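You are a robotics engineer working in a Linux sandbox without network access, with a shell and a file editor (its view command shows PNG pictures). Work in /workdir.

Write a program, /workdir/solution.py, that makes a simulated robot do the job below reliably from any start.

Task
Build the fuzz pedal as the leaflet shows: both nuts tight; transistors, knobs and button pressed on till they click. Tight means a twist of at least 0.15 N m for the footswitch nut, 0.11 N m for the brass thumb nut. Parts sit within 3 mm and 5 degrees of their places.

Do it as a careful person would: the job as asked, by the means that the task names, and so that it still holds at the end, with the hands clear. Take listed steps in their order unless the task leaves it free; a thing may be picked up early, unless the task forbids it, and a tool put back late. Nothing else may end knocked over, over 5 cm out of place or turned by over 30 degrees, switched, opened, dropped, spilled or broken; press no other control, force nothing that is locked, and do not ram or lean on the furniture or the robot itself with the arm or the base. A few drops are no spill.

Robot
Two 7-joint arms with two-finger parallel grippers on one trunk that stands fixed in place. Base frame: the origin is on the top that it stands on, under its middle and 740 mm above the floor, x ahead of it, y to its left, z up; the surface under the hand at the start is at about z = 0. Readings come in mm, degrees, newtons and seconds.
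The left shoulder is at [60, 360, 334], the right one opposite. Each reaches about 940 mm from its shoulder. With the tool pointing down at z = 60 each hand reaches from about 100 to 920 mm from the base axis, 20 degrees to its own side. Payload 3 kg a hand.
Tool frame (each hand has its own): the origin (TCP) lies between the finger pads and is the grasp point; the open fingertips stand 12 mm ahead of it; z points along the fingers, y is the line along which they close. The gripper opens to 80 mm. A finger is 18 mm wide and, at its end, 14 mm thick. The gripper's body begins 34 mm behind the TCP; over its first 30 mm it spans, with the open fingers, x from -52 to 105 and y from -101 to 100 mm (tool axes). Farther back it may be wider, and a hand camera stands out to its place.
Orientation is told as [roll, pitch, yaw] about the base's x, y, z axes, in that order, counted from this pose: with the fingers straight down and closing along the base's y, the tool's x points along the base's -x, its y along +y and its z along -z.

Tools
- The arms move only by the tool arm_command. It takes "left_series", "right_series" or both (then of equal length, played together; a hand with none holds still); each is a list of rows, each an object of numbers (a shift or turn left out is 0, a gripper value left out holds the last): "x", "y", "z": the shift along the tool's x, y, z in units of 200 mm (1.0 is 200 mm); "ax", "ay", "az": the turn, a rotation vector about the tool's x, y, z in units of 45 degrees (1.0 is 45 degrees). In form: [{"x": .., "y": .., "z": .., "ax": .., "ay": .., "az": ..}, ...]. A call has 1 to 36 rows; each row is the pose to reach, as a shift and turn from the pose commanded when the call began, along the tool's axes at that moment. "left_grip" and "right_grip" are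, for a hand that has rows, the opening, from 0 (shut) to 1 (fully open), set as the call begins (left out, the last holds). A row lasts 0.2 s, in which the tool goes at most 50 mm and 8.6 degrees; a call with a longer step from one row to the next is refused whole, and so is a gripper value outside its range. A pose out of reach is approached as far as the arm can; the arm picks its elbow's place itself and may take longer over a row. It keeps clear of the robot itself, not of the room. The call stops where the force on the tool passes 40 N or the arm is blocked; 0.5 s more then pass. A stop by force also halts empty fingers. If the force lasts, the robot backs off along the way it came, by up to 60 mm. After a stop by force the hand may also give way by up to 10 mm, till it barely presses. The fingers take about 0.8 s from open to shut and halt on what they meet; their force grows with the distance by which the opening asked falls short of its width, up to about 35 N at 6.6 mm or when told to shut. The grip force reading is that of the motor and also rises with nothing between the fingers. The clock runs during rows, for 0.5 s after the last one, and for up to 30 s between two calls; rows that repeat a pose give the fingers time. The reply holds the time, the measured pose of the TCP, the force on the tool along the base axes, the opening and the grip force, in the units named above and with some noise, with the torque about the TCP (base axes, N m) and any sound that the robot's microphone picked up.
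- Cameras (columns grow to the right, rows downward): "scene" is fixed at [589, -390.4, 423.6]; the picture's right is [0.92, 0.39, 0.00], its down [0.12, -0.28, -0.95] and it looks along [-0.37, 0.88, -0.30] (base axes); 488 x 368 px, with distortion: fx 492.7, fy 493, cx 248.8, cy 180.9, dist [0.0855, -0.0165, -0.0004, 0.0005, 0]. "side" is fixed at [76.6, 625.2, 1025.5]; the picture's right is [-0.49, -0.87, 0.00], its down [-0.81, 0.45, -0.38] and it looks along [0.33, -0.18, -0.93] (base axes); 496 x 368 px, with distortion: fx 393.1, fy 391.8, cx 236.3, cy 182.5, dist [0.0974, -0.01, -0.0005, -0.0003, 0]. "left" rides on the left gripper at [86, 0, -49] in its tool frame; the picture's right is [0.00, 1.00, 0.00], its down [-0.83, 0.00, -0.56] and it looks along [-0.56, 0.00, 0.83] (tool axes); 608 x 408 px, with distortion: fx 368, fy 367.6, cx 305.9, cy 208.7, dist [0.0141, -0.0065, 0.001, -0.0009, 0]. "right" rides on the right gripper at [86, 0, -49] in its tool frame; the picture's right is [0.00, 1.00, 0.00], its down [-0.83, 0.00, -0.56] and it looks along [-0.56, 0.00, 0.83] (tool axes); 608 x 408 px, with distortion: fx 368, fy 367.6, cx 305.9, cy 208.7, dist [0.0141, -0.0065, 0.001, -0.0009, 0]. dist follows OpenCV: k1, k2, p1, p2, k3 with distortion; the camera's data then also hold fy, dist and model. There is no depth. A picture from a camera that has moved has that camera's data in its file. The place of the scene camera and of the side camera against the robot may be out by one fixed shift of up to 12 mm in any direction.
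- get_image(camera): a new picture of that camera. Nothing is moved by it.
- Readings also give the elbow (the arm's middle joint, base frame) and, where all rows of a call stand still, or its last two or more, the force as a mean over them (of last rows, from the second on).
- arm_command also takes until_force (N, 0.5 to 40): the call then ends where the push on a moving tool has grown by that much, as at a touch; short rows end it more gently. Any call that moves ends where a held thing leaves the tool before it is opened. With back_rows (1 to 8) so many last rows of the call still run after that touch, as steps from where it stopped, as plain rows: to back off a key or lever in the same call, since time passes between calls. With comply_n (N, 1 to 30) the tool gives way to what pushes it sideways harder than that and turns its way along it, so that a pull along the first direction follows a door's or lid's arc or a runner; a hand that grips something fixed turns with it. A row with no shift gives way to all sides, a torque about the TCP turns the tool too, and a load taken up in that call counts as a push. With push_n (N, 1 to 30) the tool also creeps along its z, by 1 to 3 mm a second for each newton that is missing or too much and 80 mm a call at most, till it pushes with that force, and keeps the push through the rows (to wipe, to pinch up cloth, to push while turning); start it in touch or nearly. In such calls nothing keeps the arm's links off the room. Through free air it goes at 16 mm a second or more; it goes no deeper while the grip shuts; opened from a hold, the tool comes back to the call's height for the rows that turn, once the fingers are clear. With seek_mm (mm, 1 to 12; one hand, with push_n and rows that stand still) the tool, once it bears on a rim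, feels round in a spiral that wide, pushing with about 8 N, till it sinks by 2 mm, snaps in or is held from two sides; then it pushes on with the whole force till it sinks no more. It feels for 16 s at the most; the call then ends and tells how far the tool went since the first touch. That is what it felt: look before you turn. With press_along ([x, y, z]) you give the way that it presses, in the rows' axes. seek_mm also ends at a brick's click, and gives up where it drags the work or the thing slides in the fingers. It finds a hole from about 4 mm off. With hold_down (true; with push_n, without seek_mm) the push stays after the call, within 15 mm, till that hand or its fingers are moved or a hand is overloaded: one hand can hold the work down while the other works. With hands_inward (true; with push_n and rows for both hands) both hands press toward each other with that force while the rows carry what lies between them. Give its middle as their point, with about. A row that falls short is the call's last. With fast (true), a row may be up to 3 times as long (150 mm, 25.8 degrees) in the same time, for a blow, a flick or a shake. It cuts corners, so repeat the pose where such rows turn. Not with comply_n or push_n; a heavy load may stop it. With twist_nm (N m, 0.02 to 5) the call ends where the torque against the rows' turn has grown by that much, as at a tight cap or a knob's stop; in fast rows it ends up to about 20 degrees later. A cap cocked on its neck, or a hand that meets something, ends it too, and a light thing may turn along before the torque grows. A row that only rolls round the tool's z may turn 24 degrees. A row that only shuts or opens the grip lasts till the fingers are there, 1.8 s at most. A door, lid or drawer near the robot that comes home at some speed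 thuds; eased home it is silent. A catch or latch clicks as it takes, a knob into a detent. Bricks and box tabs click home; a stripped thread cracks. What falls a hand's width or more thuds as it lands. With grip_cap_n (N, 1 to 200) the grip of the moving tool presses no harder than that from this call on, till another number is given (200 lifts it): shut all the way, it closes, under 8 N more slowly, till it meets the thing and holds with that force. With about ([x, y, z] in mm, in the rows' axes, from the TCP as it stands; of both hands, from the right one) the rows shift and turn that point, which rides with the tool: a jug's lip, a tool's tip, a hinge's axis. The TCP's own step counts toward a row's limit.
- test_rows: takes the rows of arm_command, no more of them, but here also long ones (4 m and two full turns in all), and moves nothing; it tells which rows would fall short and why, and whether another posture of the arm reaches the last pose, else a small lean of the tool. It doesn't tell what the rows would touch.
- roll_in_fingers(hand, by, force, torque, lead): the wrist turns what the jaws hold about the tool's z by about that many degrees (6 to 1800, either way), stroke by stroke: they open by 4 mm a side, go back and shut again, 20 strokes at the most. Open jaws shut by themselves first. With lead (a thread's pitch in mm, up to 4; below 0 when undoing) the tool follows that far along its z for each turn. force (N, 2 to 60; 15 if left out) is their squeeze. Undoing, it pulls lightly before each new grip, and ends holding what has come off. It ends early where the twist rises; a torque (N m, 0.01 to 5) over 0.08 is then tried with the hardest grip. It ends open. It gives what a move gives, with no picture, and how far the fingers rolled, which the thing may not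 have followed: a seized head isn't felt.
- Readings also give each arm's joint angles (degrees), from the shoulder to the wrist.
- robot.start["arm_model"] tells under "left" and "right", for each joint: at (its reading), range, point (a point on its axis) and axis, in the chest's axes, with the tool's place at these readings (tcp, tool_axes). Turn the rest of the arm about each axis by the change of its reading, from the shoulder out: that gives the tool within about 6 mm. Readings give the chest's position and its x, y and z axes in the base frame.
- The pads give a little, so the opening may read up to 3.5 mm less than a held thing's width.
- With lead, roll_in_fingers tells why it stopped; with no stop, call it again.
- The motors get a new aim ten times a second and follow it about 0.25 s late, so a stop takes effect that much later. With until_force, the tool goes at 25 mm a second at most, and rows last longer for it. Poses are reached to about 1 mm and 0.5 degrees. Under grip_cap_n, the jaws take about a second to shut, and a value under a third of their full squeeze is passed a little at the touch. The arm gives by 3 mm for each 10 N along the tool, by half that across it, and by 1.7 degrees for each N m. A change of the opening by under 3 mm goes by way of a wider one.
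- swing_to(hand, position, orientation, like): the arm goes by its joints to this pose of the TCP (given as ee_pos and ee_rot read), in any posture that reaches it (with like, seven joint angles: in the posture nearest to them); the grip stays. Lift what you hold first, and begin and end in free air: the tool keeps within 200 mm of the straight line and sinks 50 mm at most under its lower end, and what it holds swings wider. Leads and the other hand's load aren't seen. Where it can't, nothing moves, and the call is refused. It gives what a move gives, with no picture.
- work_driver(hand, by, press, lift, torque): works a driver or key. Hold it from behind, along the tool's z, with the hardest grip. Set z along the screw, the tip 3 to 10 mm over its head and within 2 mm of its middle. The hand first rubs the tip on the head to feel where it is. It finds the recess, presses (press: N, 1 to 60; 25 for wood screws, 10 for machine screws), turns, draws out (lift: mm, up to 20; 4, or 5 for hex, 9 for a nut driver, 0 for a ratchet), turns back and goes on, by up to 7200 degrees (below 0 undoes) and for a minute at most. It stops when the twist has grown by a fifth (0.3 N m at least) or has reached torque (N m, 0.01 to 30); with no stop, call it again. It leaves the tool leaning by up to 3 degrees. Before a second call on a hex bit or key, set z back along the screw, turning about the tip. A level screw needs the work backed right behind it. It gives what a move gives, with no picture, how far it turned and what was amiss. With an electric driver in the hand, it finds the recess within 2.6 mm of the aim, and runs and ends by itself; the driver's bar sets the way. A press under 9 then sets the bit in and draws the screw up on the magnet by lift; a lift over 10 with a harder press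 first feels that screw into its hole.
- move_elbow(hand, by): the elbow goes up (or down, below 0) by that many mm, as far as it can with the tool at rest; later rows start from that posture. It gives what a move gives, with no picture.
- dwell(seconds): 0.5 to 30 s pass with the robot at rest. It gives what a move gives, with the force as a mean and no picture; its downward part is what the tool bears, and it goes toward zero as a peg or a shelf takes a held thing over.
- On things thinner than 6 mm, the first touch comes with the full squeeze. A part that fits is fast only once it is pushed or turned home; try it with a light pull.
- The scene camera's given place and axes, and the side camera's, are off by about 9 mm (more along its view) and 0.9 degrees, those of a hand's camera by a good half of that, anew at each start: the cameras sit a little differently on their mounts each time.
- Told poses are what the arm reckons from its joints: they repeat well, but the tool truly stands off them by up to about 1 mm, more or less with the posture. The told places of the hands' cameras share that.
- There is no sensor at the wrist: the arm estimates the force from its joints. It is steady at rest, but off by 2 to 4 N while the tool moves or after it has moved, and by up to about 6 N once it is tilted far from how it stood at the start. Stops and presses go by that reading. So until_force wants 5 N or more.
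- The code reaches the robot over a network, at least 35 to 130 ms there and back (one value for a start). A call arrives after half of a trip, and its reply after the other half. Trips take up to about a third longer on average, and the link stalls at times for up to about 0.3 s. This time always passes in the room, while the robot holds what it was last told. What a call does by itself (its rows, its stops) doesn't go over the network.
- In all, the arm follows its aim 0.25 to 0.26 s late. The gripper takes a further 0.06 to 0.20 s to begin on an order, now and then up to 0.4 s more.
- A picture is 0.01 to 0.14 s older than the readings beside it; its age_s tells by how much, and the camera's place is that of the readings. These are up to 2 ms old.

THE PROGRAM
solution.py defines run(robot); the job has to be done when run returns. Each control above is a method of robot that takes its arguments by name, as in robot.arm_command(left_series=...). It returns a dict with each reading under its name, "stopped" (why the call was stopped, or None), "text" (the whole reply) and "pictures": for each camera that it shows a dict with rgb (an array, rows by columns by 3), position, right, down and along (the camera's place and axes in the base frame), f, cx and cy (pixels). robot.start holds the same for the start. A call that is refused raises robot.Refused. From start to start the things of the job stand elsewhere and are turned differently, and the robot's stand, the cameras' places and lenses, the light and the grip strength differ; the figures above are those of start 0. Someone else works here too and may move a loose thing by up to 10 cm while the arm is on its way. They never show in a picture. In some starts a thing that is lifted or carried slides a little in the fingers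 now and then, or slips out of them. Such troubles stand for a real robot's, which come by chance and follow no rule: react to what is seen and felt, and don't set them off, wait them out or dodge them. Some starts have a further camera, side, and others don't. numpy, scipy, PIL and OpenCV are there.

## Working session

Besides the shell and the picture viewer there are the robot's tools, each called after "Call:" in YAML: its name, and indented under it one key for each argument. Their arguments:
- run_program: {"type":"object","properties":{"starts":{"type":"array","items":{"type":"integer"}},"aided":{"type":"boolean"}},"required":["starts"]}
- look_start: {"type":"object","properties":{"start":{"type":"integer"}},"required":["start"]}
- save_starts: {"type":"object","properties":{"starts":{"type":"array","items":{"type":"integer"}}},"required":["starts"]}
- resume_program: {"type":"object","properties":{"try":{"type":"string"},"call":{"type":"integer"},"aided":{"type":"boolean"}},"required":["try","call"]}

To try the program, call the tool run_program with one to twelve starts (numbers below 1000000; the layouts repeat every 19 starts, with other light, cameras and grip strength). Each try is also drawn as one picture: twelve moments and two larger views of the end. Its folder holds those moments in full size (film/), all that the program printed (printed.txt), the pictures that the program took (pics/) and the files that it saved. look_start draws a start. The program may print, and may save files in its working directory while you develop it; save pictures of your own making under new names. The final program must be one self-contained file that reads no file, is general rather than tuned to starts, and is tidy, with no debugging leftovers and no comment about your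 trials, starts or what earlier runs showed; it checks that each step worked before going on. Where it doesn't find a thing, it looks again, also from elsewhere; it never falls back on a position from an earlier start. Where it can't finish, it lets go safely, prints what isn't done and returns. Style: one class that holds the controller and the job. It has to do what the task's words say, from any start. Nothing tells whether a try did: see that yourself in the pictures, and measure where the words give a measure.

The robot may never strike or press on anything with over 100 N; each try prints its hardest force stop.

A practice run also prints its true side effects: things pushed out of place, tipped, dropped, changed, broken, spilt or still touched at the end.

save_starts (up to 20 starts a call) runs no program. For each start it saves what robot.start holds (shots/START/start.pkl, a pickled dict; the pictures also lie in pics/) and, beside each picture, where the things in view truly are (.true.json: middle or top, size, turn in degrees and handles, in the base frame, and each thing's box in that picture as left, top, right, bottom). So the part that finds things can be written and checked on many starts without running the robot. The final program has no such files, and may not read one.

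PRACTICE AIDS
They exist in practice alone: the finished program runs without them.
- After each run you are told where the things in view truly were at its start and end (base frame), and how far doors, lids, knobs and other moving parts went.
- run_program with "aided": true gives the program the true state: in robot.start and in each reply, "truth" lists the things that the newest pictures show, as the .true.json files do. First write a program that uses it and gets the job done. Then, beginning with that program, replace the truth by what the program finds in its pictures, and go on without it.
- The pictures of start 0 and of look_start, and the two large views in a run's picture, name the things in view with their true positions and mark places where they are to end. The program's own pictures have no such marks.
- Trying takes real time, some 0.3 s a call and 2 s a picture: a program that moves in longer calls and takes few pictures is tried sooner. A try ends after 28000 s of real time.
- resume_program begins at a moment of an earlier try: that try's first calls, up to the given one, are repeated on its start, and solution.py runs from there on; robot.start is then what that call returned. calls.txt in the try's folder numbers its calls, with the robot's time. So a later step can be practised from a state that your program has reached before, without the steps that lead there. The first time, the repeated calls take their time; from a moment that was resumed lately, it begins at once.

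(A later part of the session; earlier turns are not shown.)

View /workdir/pics/s.png

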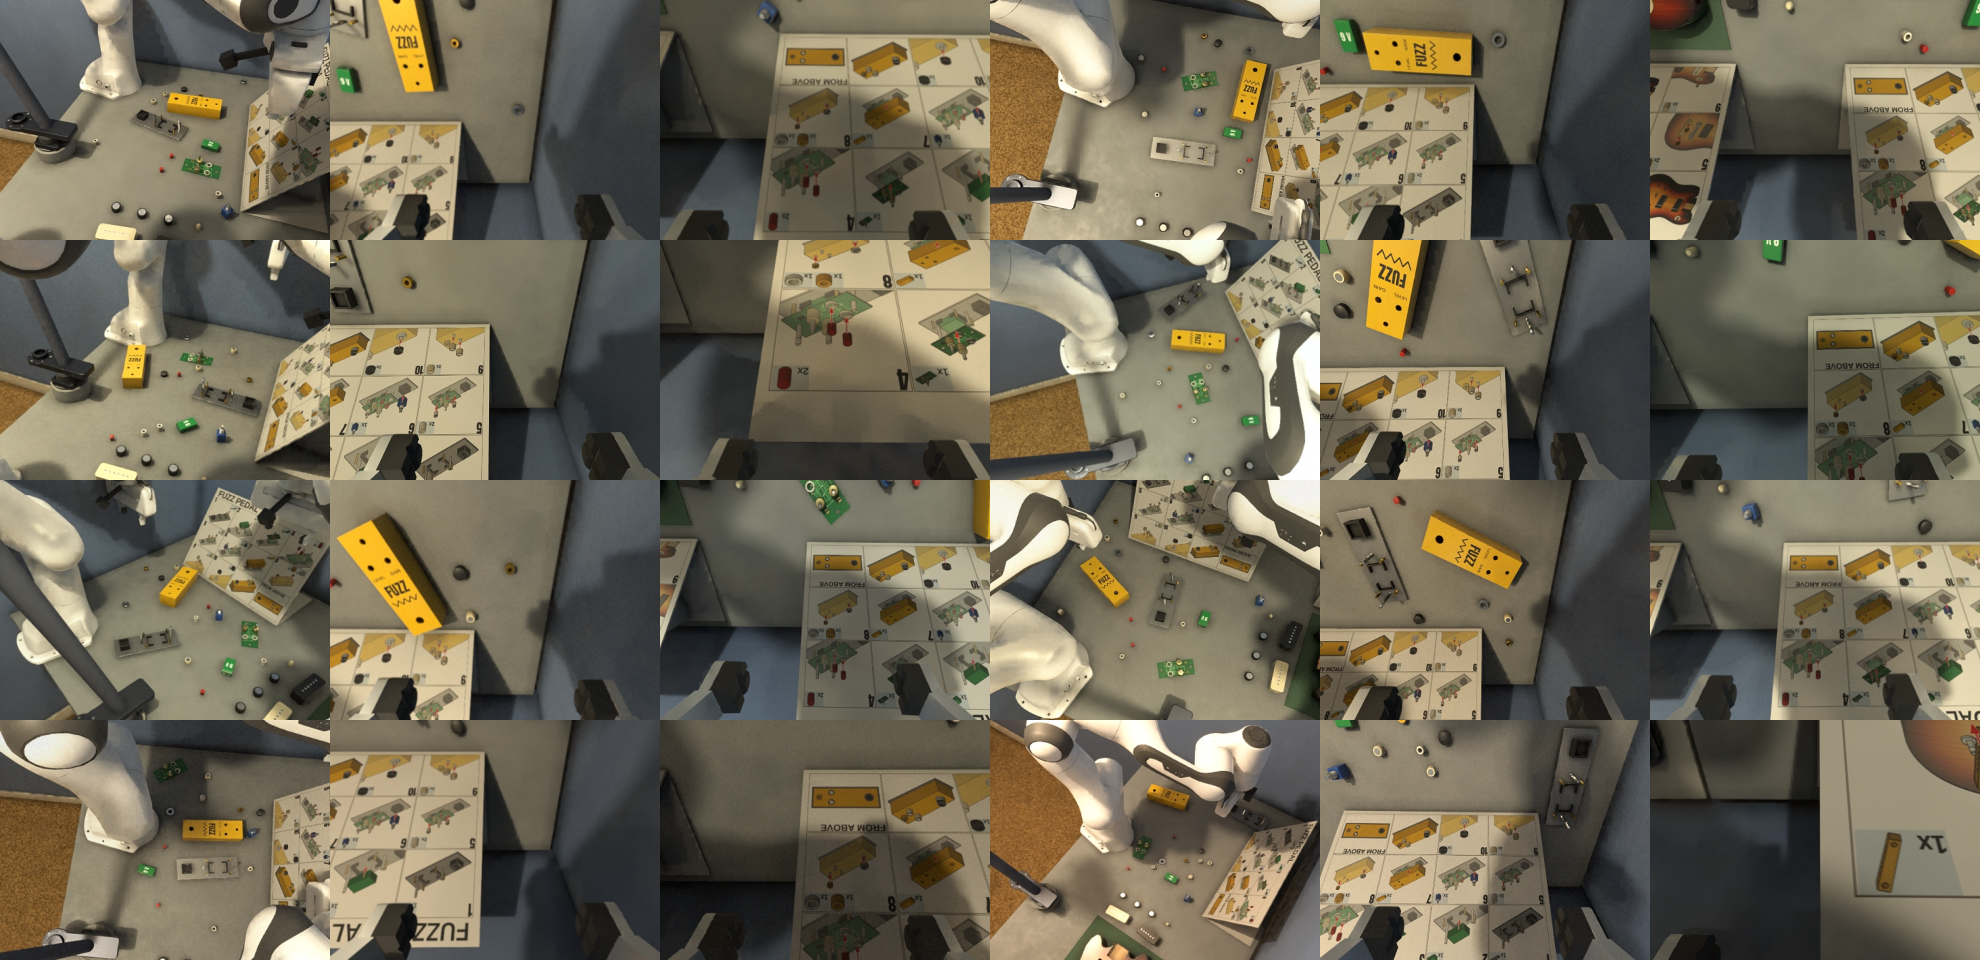

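```bash
cd /workdir && ls -la . src dev && cat src/00_head.py src/10_init.py
```

```text
.:
total 92
drwxr-xr-x  9 agent agent  4096 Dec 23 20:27 .
drwxr-xr-x 22 root  root   4096 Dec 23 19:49 ..
drwxr-xr-x  2 agent agent  4096 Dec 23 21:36 __pycache__
drwxr-xr-x  2 agent agent  4096 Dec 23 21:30 dev
drwxr-xr-x  2 agent agent  4096 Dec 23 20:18 pics
drwxr-xr-x 27 agent agent  4096 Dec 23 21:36 runs
drwxr-xr-x 21 agent agent  4096 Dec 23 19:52 shots
-rw-r--r--  1 agent agent 56713 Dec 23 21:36 solution.py
drwxr-xr-x  2 agent agent  4096 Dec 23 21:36 src
drwxr-xr-x  3 agent agent  4096 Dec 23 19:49 start0

dev:
total 136
drwxr-xr-x 2 agent agent 4096 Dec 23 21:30 .
drwxr-xr-x 9 agent agent 4096 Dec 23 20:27 ..
-rw-r--r-- 1 agent agent 2300 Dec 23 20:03 ba.py
-rw-r--r-- 1 agent agent  954 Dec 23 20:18 balls.py
-rw-r--r-- 1 agent agent 2773 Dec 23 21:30 dev0.py
-rw-r--r-- 1 agent agent  720 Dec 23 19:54 e1.py
-rw-r--r-- 1 agent agent  661 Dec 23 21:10 e10.py
-rw-r--r-- 1 agent agent 3256 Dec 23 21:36 e11.py
-rw-r--r-- 1 agent agent  936 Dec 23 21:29 e12.py
-rw-r--r-- 1 agent agent 2121 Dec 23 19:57 e2.py
-rw-r--r-- 1 agent agent 1918 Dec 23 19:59 e3.py
-rw-r--r-- 1 agent agent 1693 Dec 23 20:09 e4.py
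-rw-r--r-- 1 agent agent 1880 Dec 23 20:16 e5.py
-rw-r--r-- 1 agent agent 1912 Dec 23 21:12 e6.py
-rw-r--r-- 1 agent agent 1482 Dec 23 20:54 e7.py
-rw-r--r-- 1 agent agent 1368 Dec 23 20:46 e8.py
-rw-r--r-- 1 agent agent  962 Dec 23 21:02 e9.py
-rw-r--r-- 1 agent agent 7465 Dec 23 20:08 geo.py
-rw-r--r-- 1 agent agent 1763 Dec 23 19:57 kin0.py
-rw-r--r-- 1 agent agent 2239 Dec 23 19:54 lib0.py
-rwxr-xr-x 1 agent agent  125 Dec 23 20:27 mk.sh
-rw-r--r-- 1 agent agent 2799 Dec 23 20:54 off.py
-rwxr-xr-x 1 agent agent  228 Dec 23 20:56 p.sh
-rw-r--r-- 1 agent agent  658 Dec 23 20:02 sheet.py
-rw-r--r-- 1 agent agent  464 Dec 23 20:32 show.py
-rw-r--r-- 1 agent agent 1263 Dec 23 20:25 t1.py
-rw-r--r-- 1 agent agent  578 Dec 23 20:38 t2.py
-rw-r--r-- 1 agent agent 1140 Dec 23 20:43 t3.py
-rw-r--r-- 1 agent agent  464 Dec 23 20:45 t4.py
-rw-r--r-- 1 agent agent 1184 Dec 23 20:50 t5.py
-rw-r--r-- 1 agent agent  903 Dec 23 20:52 t6.py
-rw-r--r-- 1 agent agent  503 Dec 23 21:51 t7.py
-rw-r--r-- 1 agent agent  577 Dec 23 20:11 truth.py

src:
total 68
drwxr-xr-x 2 agent agent  4096 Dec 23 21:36 .
drwxr-xr-x 9 agent agent  4096 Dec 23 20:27 ..
-rw-r--r-- 1 agent agent  6908 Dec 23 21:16 00_head.py
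-rw-r--r-- 1 agent agent   488 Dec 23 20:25 10_init.py
-rw-r--r-- 1 agent agent 18220 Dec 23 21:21 20_arm.py
-rw-r--r-- 1 agent agent 12884 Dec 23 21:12 30_see.py
-rw-r--r-- 1 agent agent 12184 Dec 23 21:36 50_handle.py
"""Build the fuzz pedal as its leaflet shows.

Lengths are in mm, poses are 4 x 4 matrices in the base frame. A part's frame has its origin under
its middle, z up and x towards the end of the pedal that carries the tall stud.
"""
import heapq
from types import SimpleNamespace

import cv2
import numpy as np
from scipy.spatial.transform import Rotation


def box(x, y, length, width, low, high):
    return ('box', x, y, length / 2, width / 2, low, high)


def cylinder(x, y, diameter, low, high, top_diameter=None):
    return ('cylinder', x, y, diameter / 2, (top_diameter or diameter) / 2, low, high)


def rim(x, y, diameter, height):
    return ('rim', x, y, diameter / 2, diameter / 2, height, height)


def frame(x=0.0, y=0.0, z=0.0, yaw=0.0, pitch=0.0, roll=0.0):
    pose = np.eye(4)
    pose[:3, :3] = Rotation.from_euler('xyz', [roll, pitch, yaw], degrees=True).as_matrix()
    pose[:3, 3] = x, y, z
    return pose


def nudge(vector):
    """The pose made of a shift and a rotation vector in degrees."""
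    pose = np.eye(4)
    pose[:3, :3] = cv2.Rodrigues(np.radians(np.array(vector[3:], float)))[0]
    pose[:3, 3] = vector[:3]
    return pose


def offset(start, end):
    """Shift and rotation vector (degrees) from one pose to another, along the first one's axes."""
    change = inverse(start) @ end
    return np.r_[change[:3, 3], Rotation.from_matrix(change[:3, :3]).as_rotvec(degrees=True)]


def carry(pose, points):
    moved = points @ np.swapaxes(pose[..., :3, :3], -1, -2)
    return moved + (pose[:3, 3] if pose.ndim == 2 else pose[:, None, :3, 3])


def above(pose, rise):
    """The tool pose drawn back along the fingers till it is so much higher."""
    pose = np.array(pose)
    pose[..., :3, 3] += pose[..., :3, 2] * rise / np.minimum(pose[..., 2:3, 2], -0.5)
    return pose


def heading(pose):
    return np.degrees(np.arctan2(pose[1, 0], pose[0, 0]))


def length(vectors):
    return np.sqrt((np.asarray(vectors) ** 2).sum(-1))


def solid(*gaps):
    """Signed distance from a box, given the distances from its faces."""
    gaps = np.array(gaps)
    return np.sqrt((np.maximum(gaps, 0) ** 2).sum(0)) + np.minimum(gaps.max(0), 0)


inverse = np.linalg.inv
BOTH = (1, -1)
HANDS = ('left', 'right')
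FIXED = (0, 0, 0, 0, 0, 0)
DOWN = np.diag([-1.0, 1.0, -1.0, 1.0])

# The arm's links as (offset along x, twist about x, offset along z), and balls that cover each link.
LINKS = [(0, 0, 0), (0, -90, 0), (0, 90, 316), (82.5, 90, 0), (-82.5, -90, 384), (0, 90, 0), (88, 90, 0)]
WRIST_TO_TCP = 207
BALLS = np.array(
    [(0, 0, y, z, r) for y, z, r in ((-75, 0, 60), (-30, -50, 60), (0, -120, 60), (0, -180, 60))]
    + [(1, 0, y, z, r) for y, z, r in ((0, 75, 60), (-55, 35, 60), (-120, 0, 60), (-175, 0, 60))]
    + [(2, 0, 0, -85, 58), (2, 45, 30, -40, 56), (2, 82, 58, 0, 58)]
    + [(3, 0, 0, 56, 58), (3, -45, 45, 30, 56), (3, -82, 95, 0, 60)]
    + [(4, 0, 0, -220, 60), (4, 0, 45, -170, 50), (4, 0, 82, -120, 36), (4, 0, 92, -65, 40), (4, 0, 75, 0, 56)]
    + [(5, 0, 0, 5, 54), (5, 85, 32, 0, 52), (5, 88, -15, 0, 48), (6, 0, 0, 75, 48)]
    + [(7, 0, y, z, r) for y in (-74, -38, 0, 38, 74) for z, r in ((-62, 30), (-95, 33))]
    + [(7, 0, 64, -122, 30), (7, 0, -64, -122, 30), (7, -28, 0, -62, 30), (7, -28, 0, -92, 30)]
    + [(7, 93, 0, -72, 25), (7, 50, 0, -100, 20), (7, 0, 0, -8, 20)], float)
HAND_CORNERS = np.array([(-52, y, z) for y in (-22, 0, 22) for z in (-46, -100)] + [(93.5, 0, -48), (112, 0, -80)]
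                        + [(x, y, -38) for x in (-28, 28) for y in range(-100, 101, 25)])
OUTER_BALLS = slice(18, None)
INNER_BALLS = slice(0, 9)
PARKED = np.radians([0, -30, 0, -105, 0, 90, 0])

SHAPES = {
    'base': [box(0, 0, 180, 64, 2.5, 6), box(-62, 0, 27.8, 27.8, 6, 24.7), box(-62, 0, 21.6, 21.6, 24.7, 24.7),
             cylinder(-14, 0, 6, 6, 43), cylinder(70, 0, 6, 6, 55.8)]
    + [cylinder(x, 20 * side, 5, 6, 26) for x in (-4, 64) for side in BOTH]
    + [box(30 + 26.6 * end, 0, 2.8, 33.6, 6, 13.7) for end in BOTH]
    + [box(30 + 20.1 * end, 15.4 * side, 15.8, 2.8, 6, 13.7) for end in BOTH for side in BOTH],
    'battery': [box(0, 0, 48.5, 26.5, 0, 17.5)],
    'board': [box(0, 0, 103, 46, 0, 1.65), rim(-41.5, 0, 7.8, 1.65), rim(42.5, 0, 7.8, 1.65)]
    + [piece for side in BOTH for piece in (
        cylinder(-17.5, 13.5 * side, 16, 1.65, 6.1), rim(-17.5, 13.5 * side, 10.45, 6.1),
        cylinder(10.5, 14.5 * side, 15.8, 1.65, 18.15), cylinder(10.5, 14.5 * side, 6, 18.15, 34.8))],
    'transistor': [cylinder(0, 0, 9.6, 0, 14.5)],
    'spacer': [cylinder(0, 0, 13, 0, 16.7), rim(0, 0, 7.1, 16.7)],
    'footswitch': [box(0, 0, 19.8, 19.8, 0, 26.7), cylinder(0, 0, 11.8, 26.7, 39), cylinder(0, 0, 8, 39, 49.3)],
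    'cover': [box(0, 0, 172, 56, 0, 43), rim(-62, 0, 13.4, 43), rim(70, 0, 7.5, 43),
              rim(38, 14.5, 8.75, 43), rim(38, -14.5, 8.75, 43)],
    'thumb nut': [cylinder(0, 0, 16, 0, 10.3), rim(0, 0, 6.7, 10.3)],
    'footswitch nut': [cylinder(0, 0, 24, 0, 9), rim(0, 0, 12.6, 9)],
    'knob': [cylinder(0, 0, 17, 0, 14.7, 14.6), rim(0, 0, 11, 14.7)],
    'button': [cylinder(0, 0, 22, 0, 10)],
    'guitar knob': [cylinder(0, 0, 25, 0, 14, 21), rim(0, 0, 17, 15)],
    'guitar switch tip': [cylinder(0, 0, 11, 0, 16, 9)],
}
ANY_TURN = tuple(range(0, 360, 15))
SYMMETRY = {'base': (0,), 'battery': (0,), 'board': (0,), 'cover': (0,), 'footswitch': (0, 90, 180, 270)}
# How a part is held: where (x, y), how far the fingertips stay over its foot, its width there, and the
# hand's turns. The first hold is for fitting the part, the others only for fetching it from a tight corner.
HOLDS = {
    'base': [(-14, 0, 28, 6, ANY_TURN[::2]), (-62, 0, 10, 27.8, (0, 90, 180, 270))],
    'battery': [(0, 0, 4, 26.5, (0, 180)), (0, 0, 4, 48, (90, 270)), (14, 0, 4, 26.5, (0, 180)), (-14, 0, 4, 26.5, (0, 180))],
    'board': [(10.5, 0, 5, 44.8, (0, 180))] + [(10.5, 14.5 * side, 20, 6, ANY_TURN[::2]) for side in BOTH],
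    'transistor': [(0, 0, 6.5, 9.6, (0,)), (0, 0, 2, 9.6, (0,))],
    'spacer': [(0, 0, 5, 13, (0,)), (0, 0, 2, 13, (0,))],
    'footswitch': [(0, 0, 10, 19.8, (0,)), (0, 0, 28, 11.8, (0, 22, 45, 68))],
    'cover': [(22, 0, 20, 56, (0, 180)), (-22, 0, 20, 56, (0, 180))],
    'thumb nut': [(0, 0, 2.5, 16, (0,))],
    'footswitch nut': [(0, 0, 2.5, 24, (0,))],
    'knob': [(0, 0, 3, 16.5, (0,))],
    'button': [(0, 0, 2.5, 22, (0,))],
}
# Leans of the hand, each with how far the part then stands ahead of the grasp point.
LEANS = [(0, 0), (-18, 0), (20, 0), (-34, 0), (40, 0), (-34, 4), (55, 3), (-34, 7), (55, 7)]
PECKS = [(0, 0), (1, 0), (-1, 0), (0, 1), (0, -1), (1.4, 1), (-1.4, -1), (1.4, -1), (-1.4, 1), (2.2, 0), (-2.2, 0)]
CALIBRATION_VIEWS = [(0, 0, (-70, -20, 200)), (0, 0, (70, -20, 200)), (60, 30, (0, 0, 200)), (120, 0, (0, -55, 170)),
                     (180, 25, (-70, -20, 210)), (180, 25, (70, -20, 210)), (240, 0, (0, 25, 220)), (300, 30, (0, -45, 190))]
HOVER = 72
LEAFLET_LEAN = np.radians(27)
TRAVEL_FLOOR = 74


class PedalBuilder:
    """Controls both arms, finds the parts with the hand cameras and builds the pedal."""

    def __init__(self, robot):
        self.robot = robot
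        self.wall = 550.0
        self.leaflet = frame(450, 600)
        self.things = []
        self.clouds = {}
        self.arms = [self.make_arm(hand) for hand in HANDS]

    def log(self, *words):
        print(*words)

    def trace(self, *words):
        pass
```

```bash
cd /workdir && cat src/20_arm.py
```

```text
    # ---------------------------------------------------------------- kinematics

    def make_arm(self, hand):
        model = self.robot.start['arm_model'][hand]
        side = -1 if hand == 'left' else 1
        sign = np.array([side, 1, side, -1, side, -1, side])
        zero = np.array([0, 0, 0, 0, 0, 180, 45 * side])
        limits = np.sort(np.radians(np.array(model['range']) * sign[:, None] + zero[:, None]), axis=1)
        arm = SimpleNamespace(
            name=hand, sign=sign, zero=zero, low=limits[:, 0], high=limits[:, 1],
            shoulder=np.add(model['point'][0], self.robot.start['chest position']),
            flange=frame(z=WRIST_TO_TCP), calibrated=False, load=None, roadmap=None,
            parked=PARKED + np.radians(zero) * (np.arange(7) == 6))
        self.note(self.robot.start, arm)
        arm.flange = frame(z=WRIST_TO_TCP, yaw=45 * round(heading(inverse(self.links(arm, arm.q)[0, 7]) @ arm.pose) / 45))
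        picture = self.robot.start['pictures'][hand]
        camera = frame(*picture['position'])
        camera[:3, :3] = Rotation.from_matrix(np.c_[picture['right'], picture['down'], picture['along']]).as_matrix()
        arm.aim, arm.camera = arm.pose, inverse(arm.pose) @ camera
        return arm

    @staticmethod
    def links(arm, postures):
        """The frames of the seven links and of the tool, for each posture."""
        postures = np.atleast_2d(postures)
        frames = np.zeros((len(postures), 8, 4, 4))
        pose = np.eye(4)
        pose[:3, 3] = arm.shoulder
        for joint, (along, twist, up) in enumerate(LINKS):
            c, s = np.cos(postures[:, joint]), np.sin(postures[:, joint])
            ct, st = np.cos(np.radians(twist)), np.sin(np.radians(twist))
            step = np.zeros((len(postures), 4, 4))
            step[:, :3, 0] = np.c_[c, s * ct, s * st]
            step[:, :3, 1] = np.c_[-s, c * ct, c * st]
            step[:, :3, 2] = 0, -st, ct
            step[:, :, 3] = along, -st * up, ct * up, 1
            pose = frames[:, joint] = pose @ step
        frames[:, 7] = pose @ arm.flange
        return frames

    @staticmethod
    def postures(arm, poses, step=5):
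        """All postures that give the tool poses, by the last joint's angle, and the pose that each one gives."""
        last = np.arange(arm.low[6] + 0.05, arm.high[6], np.radians(step))
        index = np.repeat(np.arange(len(poses)), len(last))
        q7 = np.tile(last, len(poses))[:, None]
        hub = (np.asarray(poses) @ inverse(arm.flange))[index]
        x6 = hub[:, :3, 0] * np.cos(q7) - hub[:, :3, 1] * np.sin(q7)
        y6 = -hub[:, :3, 2]
        z6 = np.cross(x6, y6)
        reach = hub[:, :3, 3] - LINKS[6][0] * x6 - arm.shoulder
        bend, upper, fore = LINKS[3][0], LINKS[2][2], LINKS[4][2]
        a, b = np.hypot(upper, bend), np.hypot(fore, bend)
        found = []

        def dot(u, v):
            return (u * v).sum(1, keepdims=True)

        with np.errstate(invalid='ignore', divide='ignore'):
            q4 = np.arccos((a * a + b * b - dot(reach, reach)) / (2 * a * b))
            q4 += np.arctan2(upper, bend) + np.arctan2(fore, bend) - 2 * np.pi
            across = bend * (np.cos(q4) - 1) + upper * np.sin(q4)
            along = fore - bend * np.sin(q4) + upper * np.cos(q4)
            spread = np.arccos(along / np.hypot(dot(reach, x6), dot(reach, y6)))
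            for wrist in BOTH:
                q6 = (np.arctan2(dot(reach, x6), dot(reach, y6)) + wrist * spread + 1) % (2 * np.pi) - 1
                z5 = x6 * np.sin(q6) + y6 * np.cos(q6)
                x4 = (reach - along * z5) / across
                q5 = np.arctan2(dot(x4, z6), dot(x4, x6 * np.cos(q6) - y6 * np.sin(q6)))
                z3, x3 = x4 * np.sin(q4) + z5 * np.cos(q4), x4 * np.cos(q4) - z5 * np.sin(q4)
                for lean in BOTH:
                    q1, q2 = np.arctan2(lean * z3[:, 1:2], lean * z3[:, :1]), lean * np.arccos(z3[:, 2:])
                    x2 = np.c_[np.cos(q1) * np.cos(q2), np.sin(q1) * np.cos(q2), -np.sin(q2)]
                    q3 = np.arctan2(x3[:, 1:2] * np.cos(q1) - x3[:, :1] * np.sin(q1), dot(x3, x2))
                    found.append(np.c_[q1, q2, q3, q4, q5, q6, q7])
        found, index = np.vstack(found), np.tile(index, 4)
        valid = ((found > arm.low + 0.04) & (found < arm.high - 0.04)).all(1)
        return found[valid], index[valid]

    def follow(self, arm, postures, poses):
        """The postures that the arm takes on a short straight move to the poses, and whether it gets there."""
        postures = np.atleast_2d(postures).copy()
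        for _ in range(10):
            frames = self.links(arm, postures)
            tool = frames[:, 7]
            turn = Rotation.from_matrix(poses[..., :3, :3] @ tool[:, :3, :3].transpose(0, 2, 1)).as_rotvec()
            error = np.c_[(poses[..., :3, 3] - tool[:, :3, 3]) / 300, turn]
            axes = frames[:, :7, :3, 2]
            rates = np.concatenate([np.cross(axes, tool[:, None, :3, 3] - frames[:, :7, :3, 3]) / 300, axes], 2)
            step = rates @ np.linalg.solve(rates.transpose(0, 2, 1) @ rates + 1e-4 * np.eye(6), error[..., None])
            step = step[..., 0] * np.minimum(1, 0.3 / (np.abs(step).max(1) + 1e-9))
            postures += step
            if np.abs(error).max() < 1e-3:
                break
        inside = ((postures > arm.low + 0.015) & (postures < arm.high - 0.015)).all(1)
        return postures, inside & (np.abs(error).max(1) < 3e-3)

    def balls(self, arm, postures):
        frames = self.links(arm, postures)[:, BALLS[:, 0].astype(int)]
        return (frames[..., :3, :3] @ BALLS[:, 1:4, None])[..., 0] + frames[..., :3, 3]

    # ---------------------------------------------------------------- clearances

    def room_gap(self, points):
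        """Distance of points from the walls, the leaflets, the mast and the feet of both arms."""
        x, y, z = np.moveaxis(points, -1, 0)
        u, v, _ = np.moveaxis(carry(inverse(self.leaflet), points), -1, 0)
        gaps = [self.wall - y, y + 540, self.leaflet[0, 3] + 205 - x,
                solid(z * np.sin(LEAFLET_LEAN) - u * np.cos(LEAFLET_LEAN), v - 210, z - 268),
                solid(np.hypot(x, y) - 50, z - 70), solid(np.abs(x + 24) - 96, np.abs(y) - 28, np.abs(z - 92) - 16),
                np.hypot(x + 15 + 0.1 * z, y) - 28]
        for arm in self.arms:
            ahead, aside = x - arm.shoulder[0], y - arm.shoulder[1]
            gaps.append(solid(np.hypot(ahead - np.clip(ahead, -90, 0), aside) - 73 + 0.08 * z.clip(0, 140), z - 140))
            gaps.append(solid(np.abs(ahead + 70) - 88, np.abs(aside) - 94, z - 22))
        return np.min(gaps, 0)

    def tool_gap(self, poses, load=None, floor=-100.0):
        """The least distance of the hand and its load from the room, and from the zone that the robot keeps free."""
        hand = BALLS[BALLS[:, 0] == 7]
        balls, corners = carry(poses, hand[:, 1:4]), carry(poses, HAND_CORNERS)
        gaps = np.minimum(self.room_gap(balls), balls[..., 2] - floor) - hand[:, 4]
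        gaps[:, -1] += 10
        gaps = [gaps] + [length(corners[..., :2] - arm.shoulder[:2] * (0.9, 0.98)) - 89 for arm in self.arms]
        if load:
            points = carry(poses @ load.grip, self.cloud(load.kind, 25))
            gaps.append(np.minimum(self.room_gap(points) + 8, points[..., 2] - floor))
        return np.hstack(gaps).min(1)

    def arm_gap(self, arm, postures, floor=-100.0):
        """The least distance of the arm from the room and the robot, and of the hand and its load from a floor."""
        balls, radius = self.balls(arm, postures), BALLS[:, 4]
        other, limb = self.other(arm), (BALLS[:, 0] > 0) & (BALLS[:, 0] < 7)
        gap = (np.minimum(self.room_gap(balls[:, limb]), balls[:, limb, 2] - 45) - radius[limb]).min(1)
        gap = np.minimum(gap, self.wall - 60 - balls[:, 0, 1])
        for mine, theirs, sizes in ((OUTER_BALLS, balls[:, INNER_BALLS], radius[INNER_BALLS] + 8),
                                    (slice(4, None), self.balls(other, other.q), radius + 5)):
            own = balls[:, mine]
            square = (own ** 2).sum(2)[:, :, None] + (theirs ** 2).sum(2)[:, None] - 2 * own @ theirs.transpose(0, 2, 1)
            gap = np.minimum(gap, (np.sqrt(square.clip(0)) - radius[mine, None] - sizes).min((1, 2)))
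        return np.minimum(gap, self.tool_gap(self.links(arm, postures)[:, 7], arm.load, floor))

    def cloud(self, kind, step=3.0):
        """Points on a part's edges and, for the cover, on its top."""
        if (kind, step) not in self.clouds:
            points = self.edges(SHAPES[kind], step=step)[0]
            if kind == 'cover':
                points = np.vstack([points, [(x, y, 43) for x in np.arange(-80, 81, 3 * step) for y in (-16, 0, 16)]])
            self.clouds[kind, step] = points
        return self.clouds[kind, step]

    def hand_gap(self, poses, opening, but=None):
        """For each tool pose, how near the hand is to the known things; below zero if it meets the table."""
        poses = np.asarray(poses)
        near = [carry(thing.pose, self.cloud(thing.kind)) for thing in self.things if thing is not but
                and length(thing.pose[:3, 3] - poses[:, :3, 3]).min() < 230]
        points = np.vstack(near + [np.full((1, 3), 1e4)])
        x, y, z = np.moveaxis((points - poses[:, None, :3, 3]) @ poses[:, :3, :3], -1, 0)
        y, half = np.abs(y), opening / 2
        gaps = np.min([solid(np.abs(x) - 9, np.abs(y - half - 7) - 7, z - 12),
                       solid(np.abs(x) - 11, np.abs(y - half - 15) - 11, z + 10),
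                       solid(np.abs(x) - 32, y - 102, z + 34), solid(np.abs(x - 26) - 78, y - 22, z + 46)], 0).min(1)
        corners = np.vstack([HAND_CORNERS] + [(x, side * (half + 14), 12) for x in (-9, 9) for side in BOTH])
        return np.where(carry(poses, corners)[..., 2].min(1) > 1, gaps, -1.0)

    def other(self, arm):
        return self.arms[arm is self.arms[0]]

    # ---------------------------------------------------------------- moving

    @staticmethod
    def note(reply, arm):
        roll, pitch, yaw = reply[arm.name + '_ee_rot']
        arm.pose = frame(*reply[arm.name + '_ee_pos'], yaw, pitch, roll) @ DOWN
        arm.q = np.radians(np.array(reply[arm.name + '_joint angles']) * arm.sign + arm.zero)
        arm.gap = reply[arm.name + '_finger_gap']
        arm.force = np.array(reply[arm.name + '_force'])
        arm.twist = reply[arm.name + '_wrist_torque'][2]

    def call(self, control, **arguments):
        reply = getattr(self.robot, control)(**arguments)
        for arm in self.arms:
            self.note(reply, arm)
        return reply

    def send(self, arm, changes, opening=None, **options):
        """Play rows of shifts and turns; the reply tells whether they were stopped."""
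        options[arm.name + '_series'] = [dict(zip(('x', 'y', 'z', 'ax', 'ay', 'az'), row.tolist()))
                                         for row in np.array(changes) / np.repeat([200, 45], 3)]
        if opening is not None:
            options[arm.name + '_grip'] = float(np.clip(opening / 80, 0, 1))
        reply = self.call('arm_command', **options)
        arm.aim = arm.pose if reply['stopped'] or 'out of reach' in reply['text'] else arm.aim @ nudge(changes[-1])
        return reply

    def move(self, arm, pose=None, step=35.0, opening=None, **options):
        """Take the tool straight to the pose."""
        change = np.zeros(6) if pose is None else offset(arm.aim, pose)
        count = int(np.clip(np.ceil(max(length(change[:3]) / step, length(change[3:]) / 7)), 1, 36))
        return self.send(arm, np.linspace(0, 1, count + 1)[1:, None] * change, opening, **options)

    def roll(self, arm, angle, opening=None, **options):
        """Set the fingers, then roll the tool about its own axis."""
        angles = np.linspace(0, angle, int(abs(angle) / 23) + 2)
        return self.send(arm, angles[:, None] * (0, 0, 0, 0, 0, 1), opening, **options)

    def settle(self, arm, pose):
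        """Go to a pose in free air and take out what the arm is then still off by."""
        reply = self.move(arm, pose)
        for _ in range(2):
            error = offset(arm.pose, pose)
            if reply['stopped'] or length(error[:2]) < 0.6 and abs(error[2]) < 1.5 and length(error[3:]) < 0.5:
                break
            reply = self.move(arm, arm.aim @ nudge(error))
        return reply

    def route(self, arm, goal):
        """Postures by which the arm can swing to the goal, clear of everything, or None."""
        ends = np.array([arm.q, goal])
        margin = min(20.0, self.arm_gap(arm, ends, TRAVEL_FLOOR - 20).min() - 2)
        if arm.roadmap is None:
            random = np.random.default_rng(0)
            side = np.sign(arm.shoulder[1])
            poses = [frame(x, y * side, z, yaw) @ DOWN for x, y, z, yaw in
                     random.uniform([150, -100, 200, -180], [560, 480, 620, 180], (400, 4))]
            arm.roadmap = random.permutation(self.postures(arm, poses, 25)[0])[:900]
        tools = self.links(arm, ends)[:, 7]
        nodes = [ends, arm.parked[None]]
        for shift in ((0, 0, 60), (0, 0, 130), (60, 0, 100), (-50, 0, 100), (60, -60, 100), (60, 60, 100)):
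            lifted, reached = self.follow(arm, ends, frame(*shift) @ tools)
            nodes.append(lifted[reached])
        nodes = np.vstack(nodes + [arm.roadmap])
        nodes = nodes[(self.arm_gap(arm, nodes, TRAVEL_FLOOR - 20) > 25) | (np.arange(len(nodes)) < 2)]
        weights = np.array([1.5, 1.5, 1.5, 1.2, 1, 1, 0.5])
        remaining = length((nodes - goal) * weights)
        queue, parents = [(0.0, 0.0, 0, 0)], {}
        for _ in range(6000):
            if not queue:
                break
            _, cost, node, parent = heapq.heappop(queue)
            if node in parents:
                continue
            count = int(np.abs(nodes[node] - nodes[parent]).max() / 0.05) + 2
            leg = np.linspace(nodes[parent], nodes[node], count)
            near = np.minimum(length(leg - ends[0]), length(leg - ends[1]))
            if node and (self.arm_gap(arm, leg, TRAVEL_FLOOR - 20) < np.minimum(20, margin + 30 * near)).any():
                continue
            parents[node] = parent
            if node == 1:
                path = [1]
                while path[0]:
                    path.insert(0, parents[path[0]])
                return nodes[path]
            costs = cost + length((nodes - nodes[node]) * weights) + 0.3
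            for after in np.r_[1, np.argsort(costs + remaining)[:30], np.argsort(costs)[:30]]:
                heapq.heappush(queue, (costs[after] + 1.5 * remaining[after], costs[after], after, node))
        return None

    def travel(self, arm, goal):
        """Swing to a posture; False if there is no way or the arm did not get there."""
        other = self.other(arm)
        if goal is not arm.parked and np.abs(other.q - other.parked).max() > 0.3:
            self.travel(other, other.parked)
        if np.abs(arm.q - goal).max() < 0.01:
            return True
        path = self.route(arm, goal)
        if path is None:
            return False
        legs = list(zip(path, path[1:]))
        while legs:
            start, end = legs.pop(0)
            track = self.links(arm, np.linspace(start, end, 9))[:, 7]
            bow = track[:, :3, 3] - np.linspace(track[0, :3, 3], track[-1, :3, 3], 9)
            if length(bow).max() > 120 or track[:, 2, 3].min() < track[[0, -1], 2, 3].min() - 30:
                legs[:0] = [(start, (start + end) / 2), ((start + end) / 2, end)]
                continue
            angles = Rotation.from_matrix((track[-1] @ DOWN)[:3, :3]).as_euler('xyz', degrees=True)
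            try:
                reply = self.call('swing_to', hand=arm.name, position=track[-1, :3, 3].tolist(),
                                  orientation=angles.tolist(), like=((np.degrees(end) - arm.zero) * arm.sign).tolist())
            except self.robot.Refused as refusal:
                self.log('swing refused', refusal)
                return False
            arm.aim = arm.pose if reply['stopped'] else track[-1]
            if reply['stopped'] or length(offset(arm.pose, track[-1])[:3]) > 8:
                self.log('swing stopped', reply['stopped'], offset(arm.pose, track[-1]))
                arm.aim = arm.pose
                return False
            self.trace('swing', arm, end)
        return True

    def options(self, arm, poses, rise=0.0, margin=12.0):
        """The best posture for each tool pose that the arm can take and also reach from `rise` above it.

        Gives (cost, index of the pose, posture above it), cheapest first.
        """
        poses = np.reshape(poses, (-1, 4, 4))
        free = np.flatnonzero(self.tool_gap(poses) > margin) if len(poses) else []
        if not len(free):
            return []
        low, index = self.postures(arm, poses[free], 5 if len(free) < 40 else 10)
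        if not len(low):
            return []
        other, index = self.other(arm), free[index]
        standing, other.q = other.q, other.parked
        slack = np.minimum(low - arm.low, arm.high - low)
        cost = (np.clip(0.45 - slack, 0, None) ** 2).sum(1) * 25 + 0.25 * (low[:, [2, 4]] ** 2).sum(1)
        cost += 0.12 * length(low - arm.q) + 8 * np.clip(low[:, 3] + 0.8, 0, None)
        gap = np.concatenate([self.arm_gap(arm, low[start:start + 1000]) for start in range(0, len(low), 1000)])
        cost += (np.clip(45 - gap, 0, None) / 20) ** 2
        order = np.lexsort((cost, index))
        order = order[gap[order] > margin]
        order = order[np.arange(len(order)) - np.searchsorted(index[order], index[order]) < 8]
        high, index, cost = low[order], index[order], cost[order]
        for share in (0.5, 1) if rise and len(order) else ():
            high, reached = self.follow(arm, high, above(poses[index], rise * share))
            cost = np.where(reached & (self.arm_gap(arm, high) > margin), cost, np.inf)
        other.q = standing
        best = {}
        for i in np.argsort(cost):
            if np.isfinite(cost[i]):
                best.setdefault(index[i], (cost[i], index[i], high[i]))
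        return list(best.values())
```

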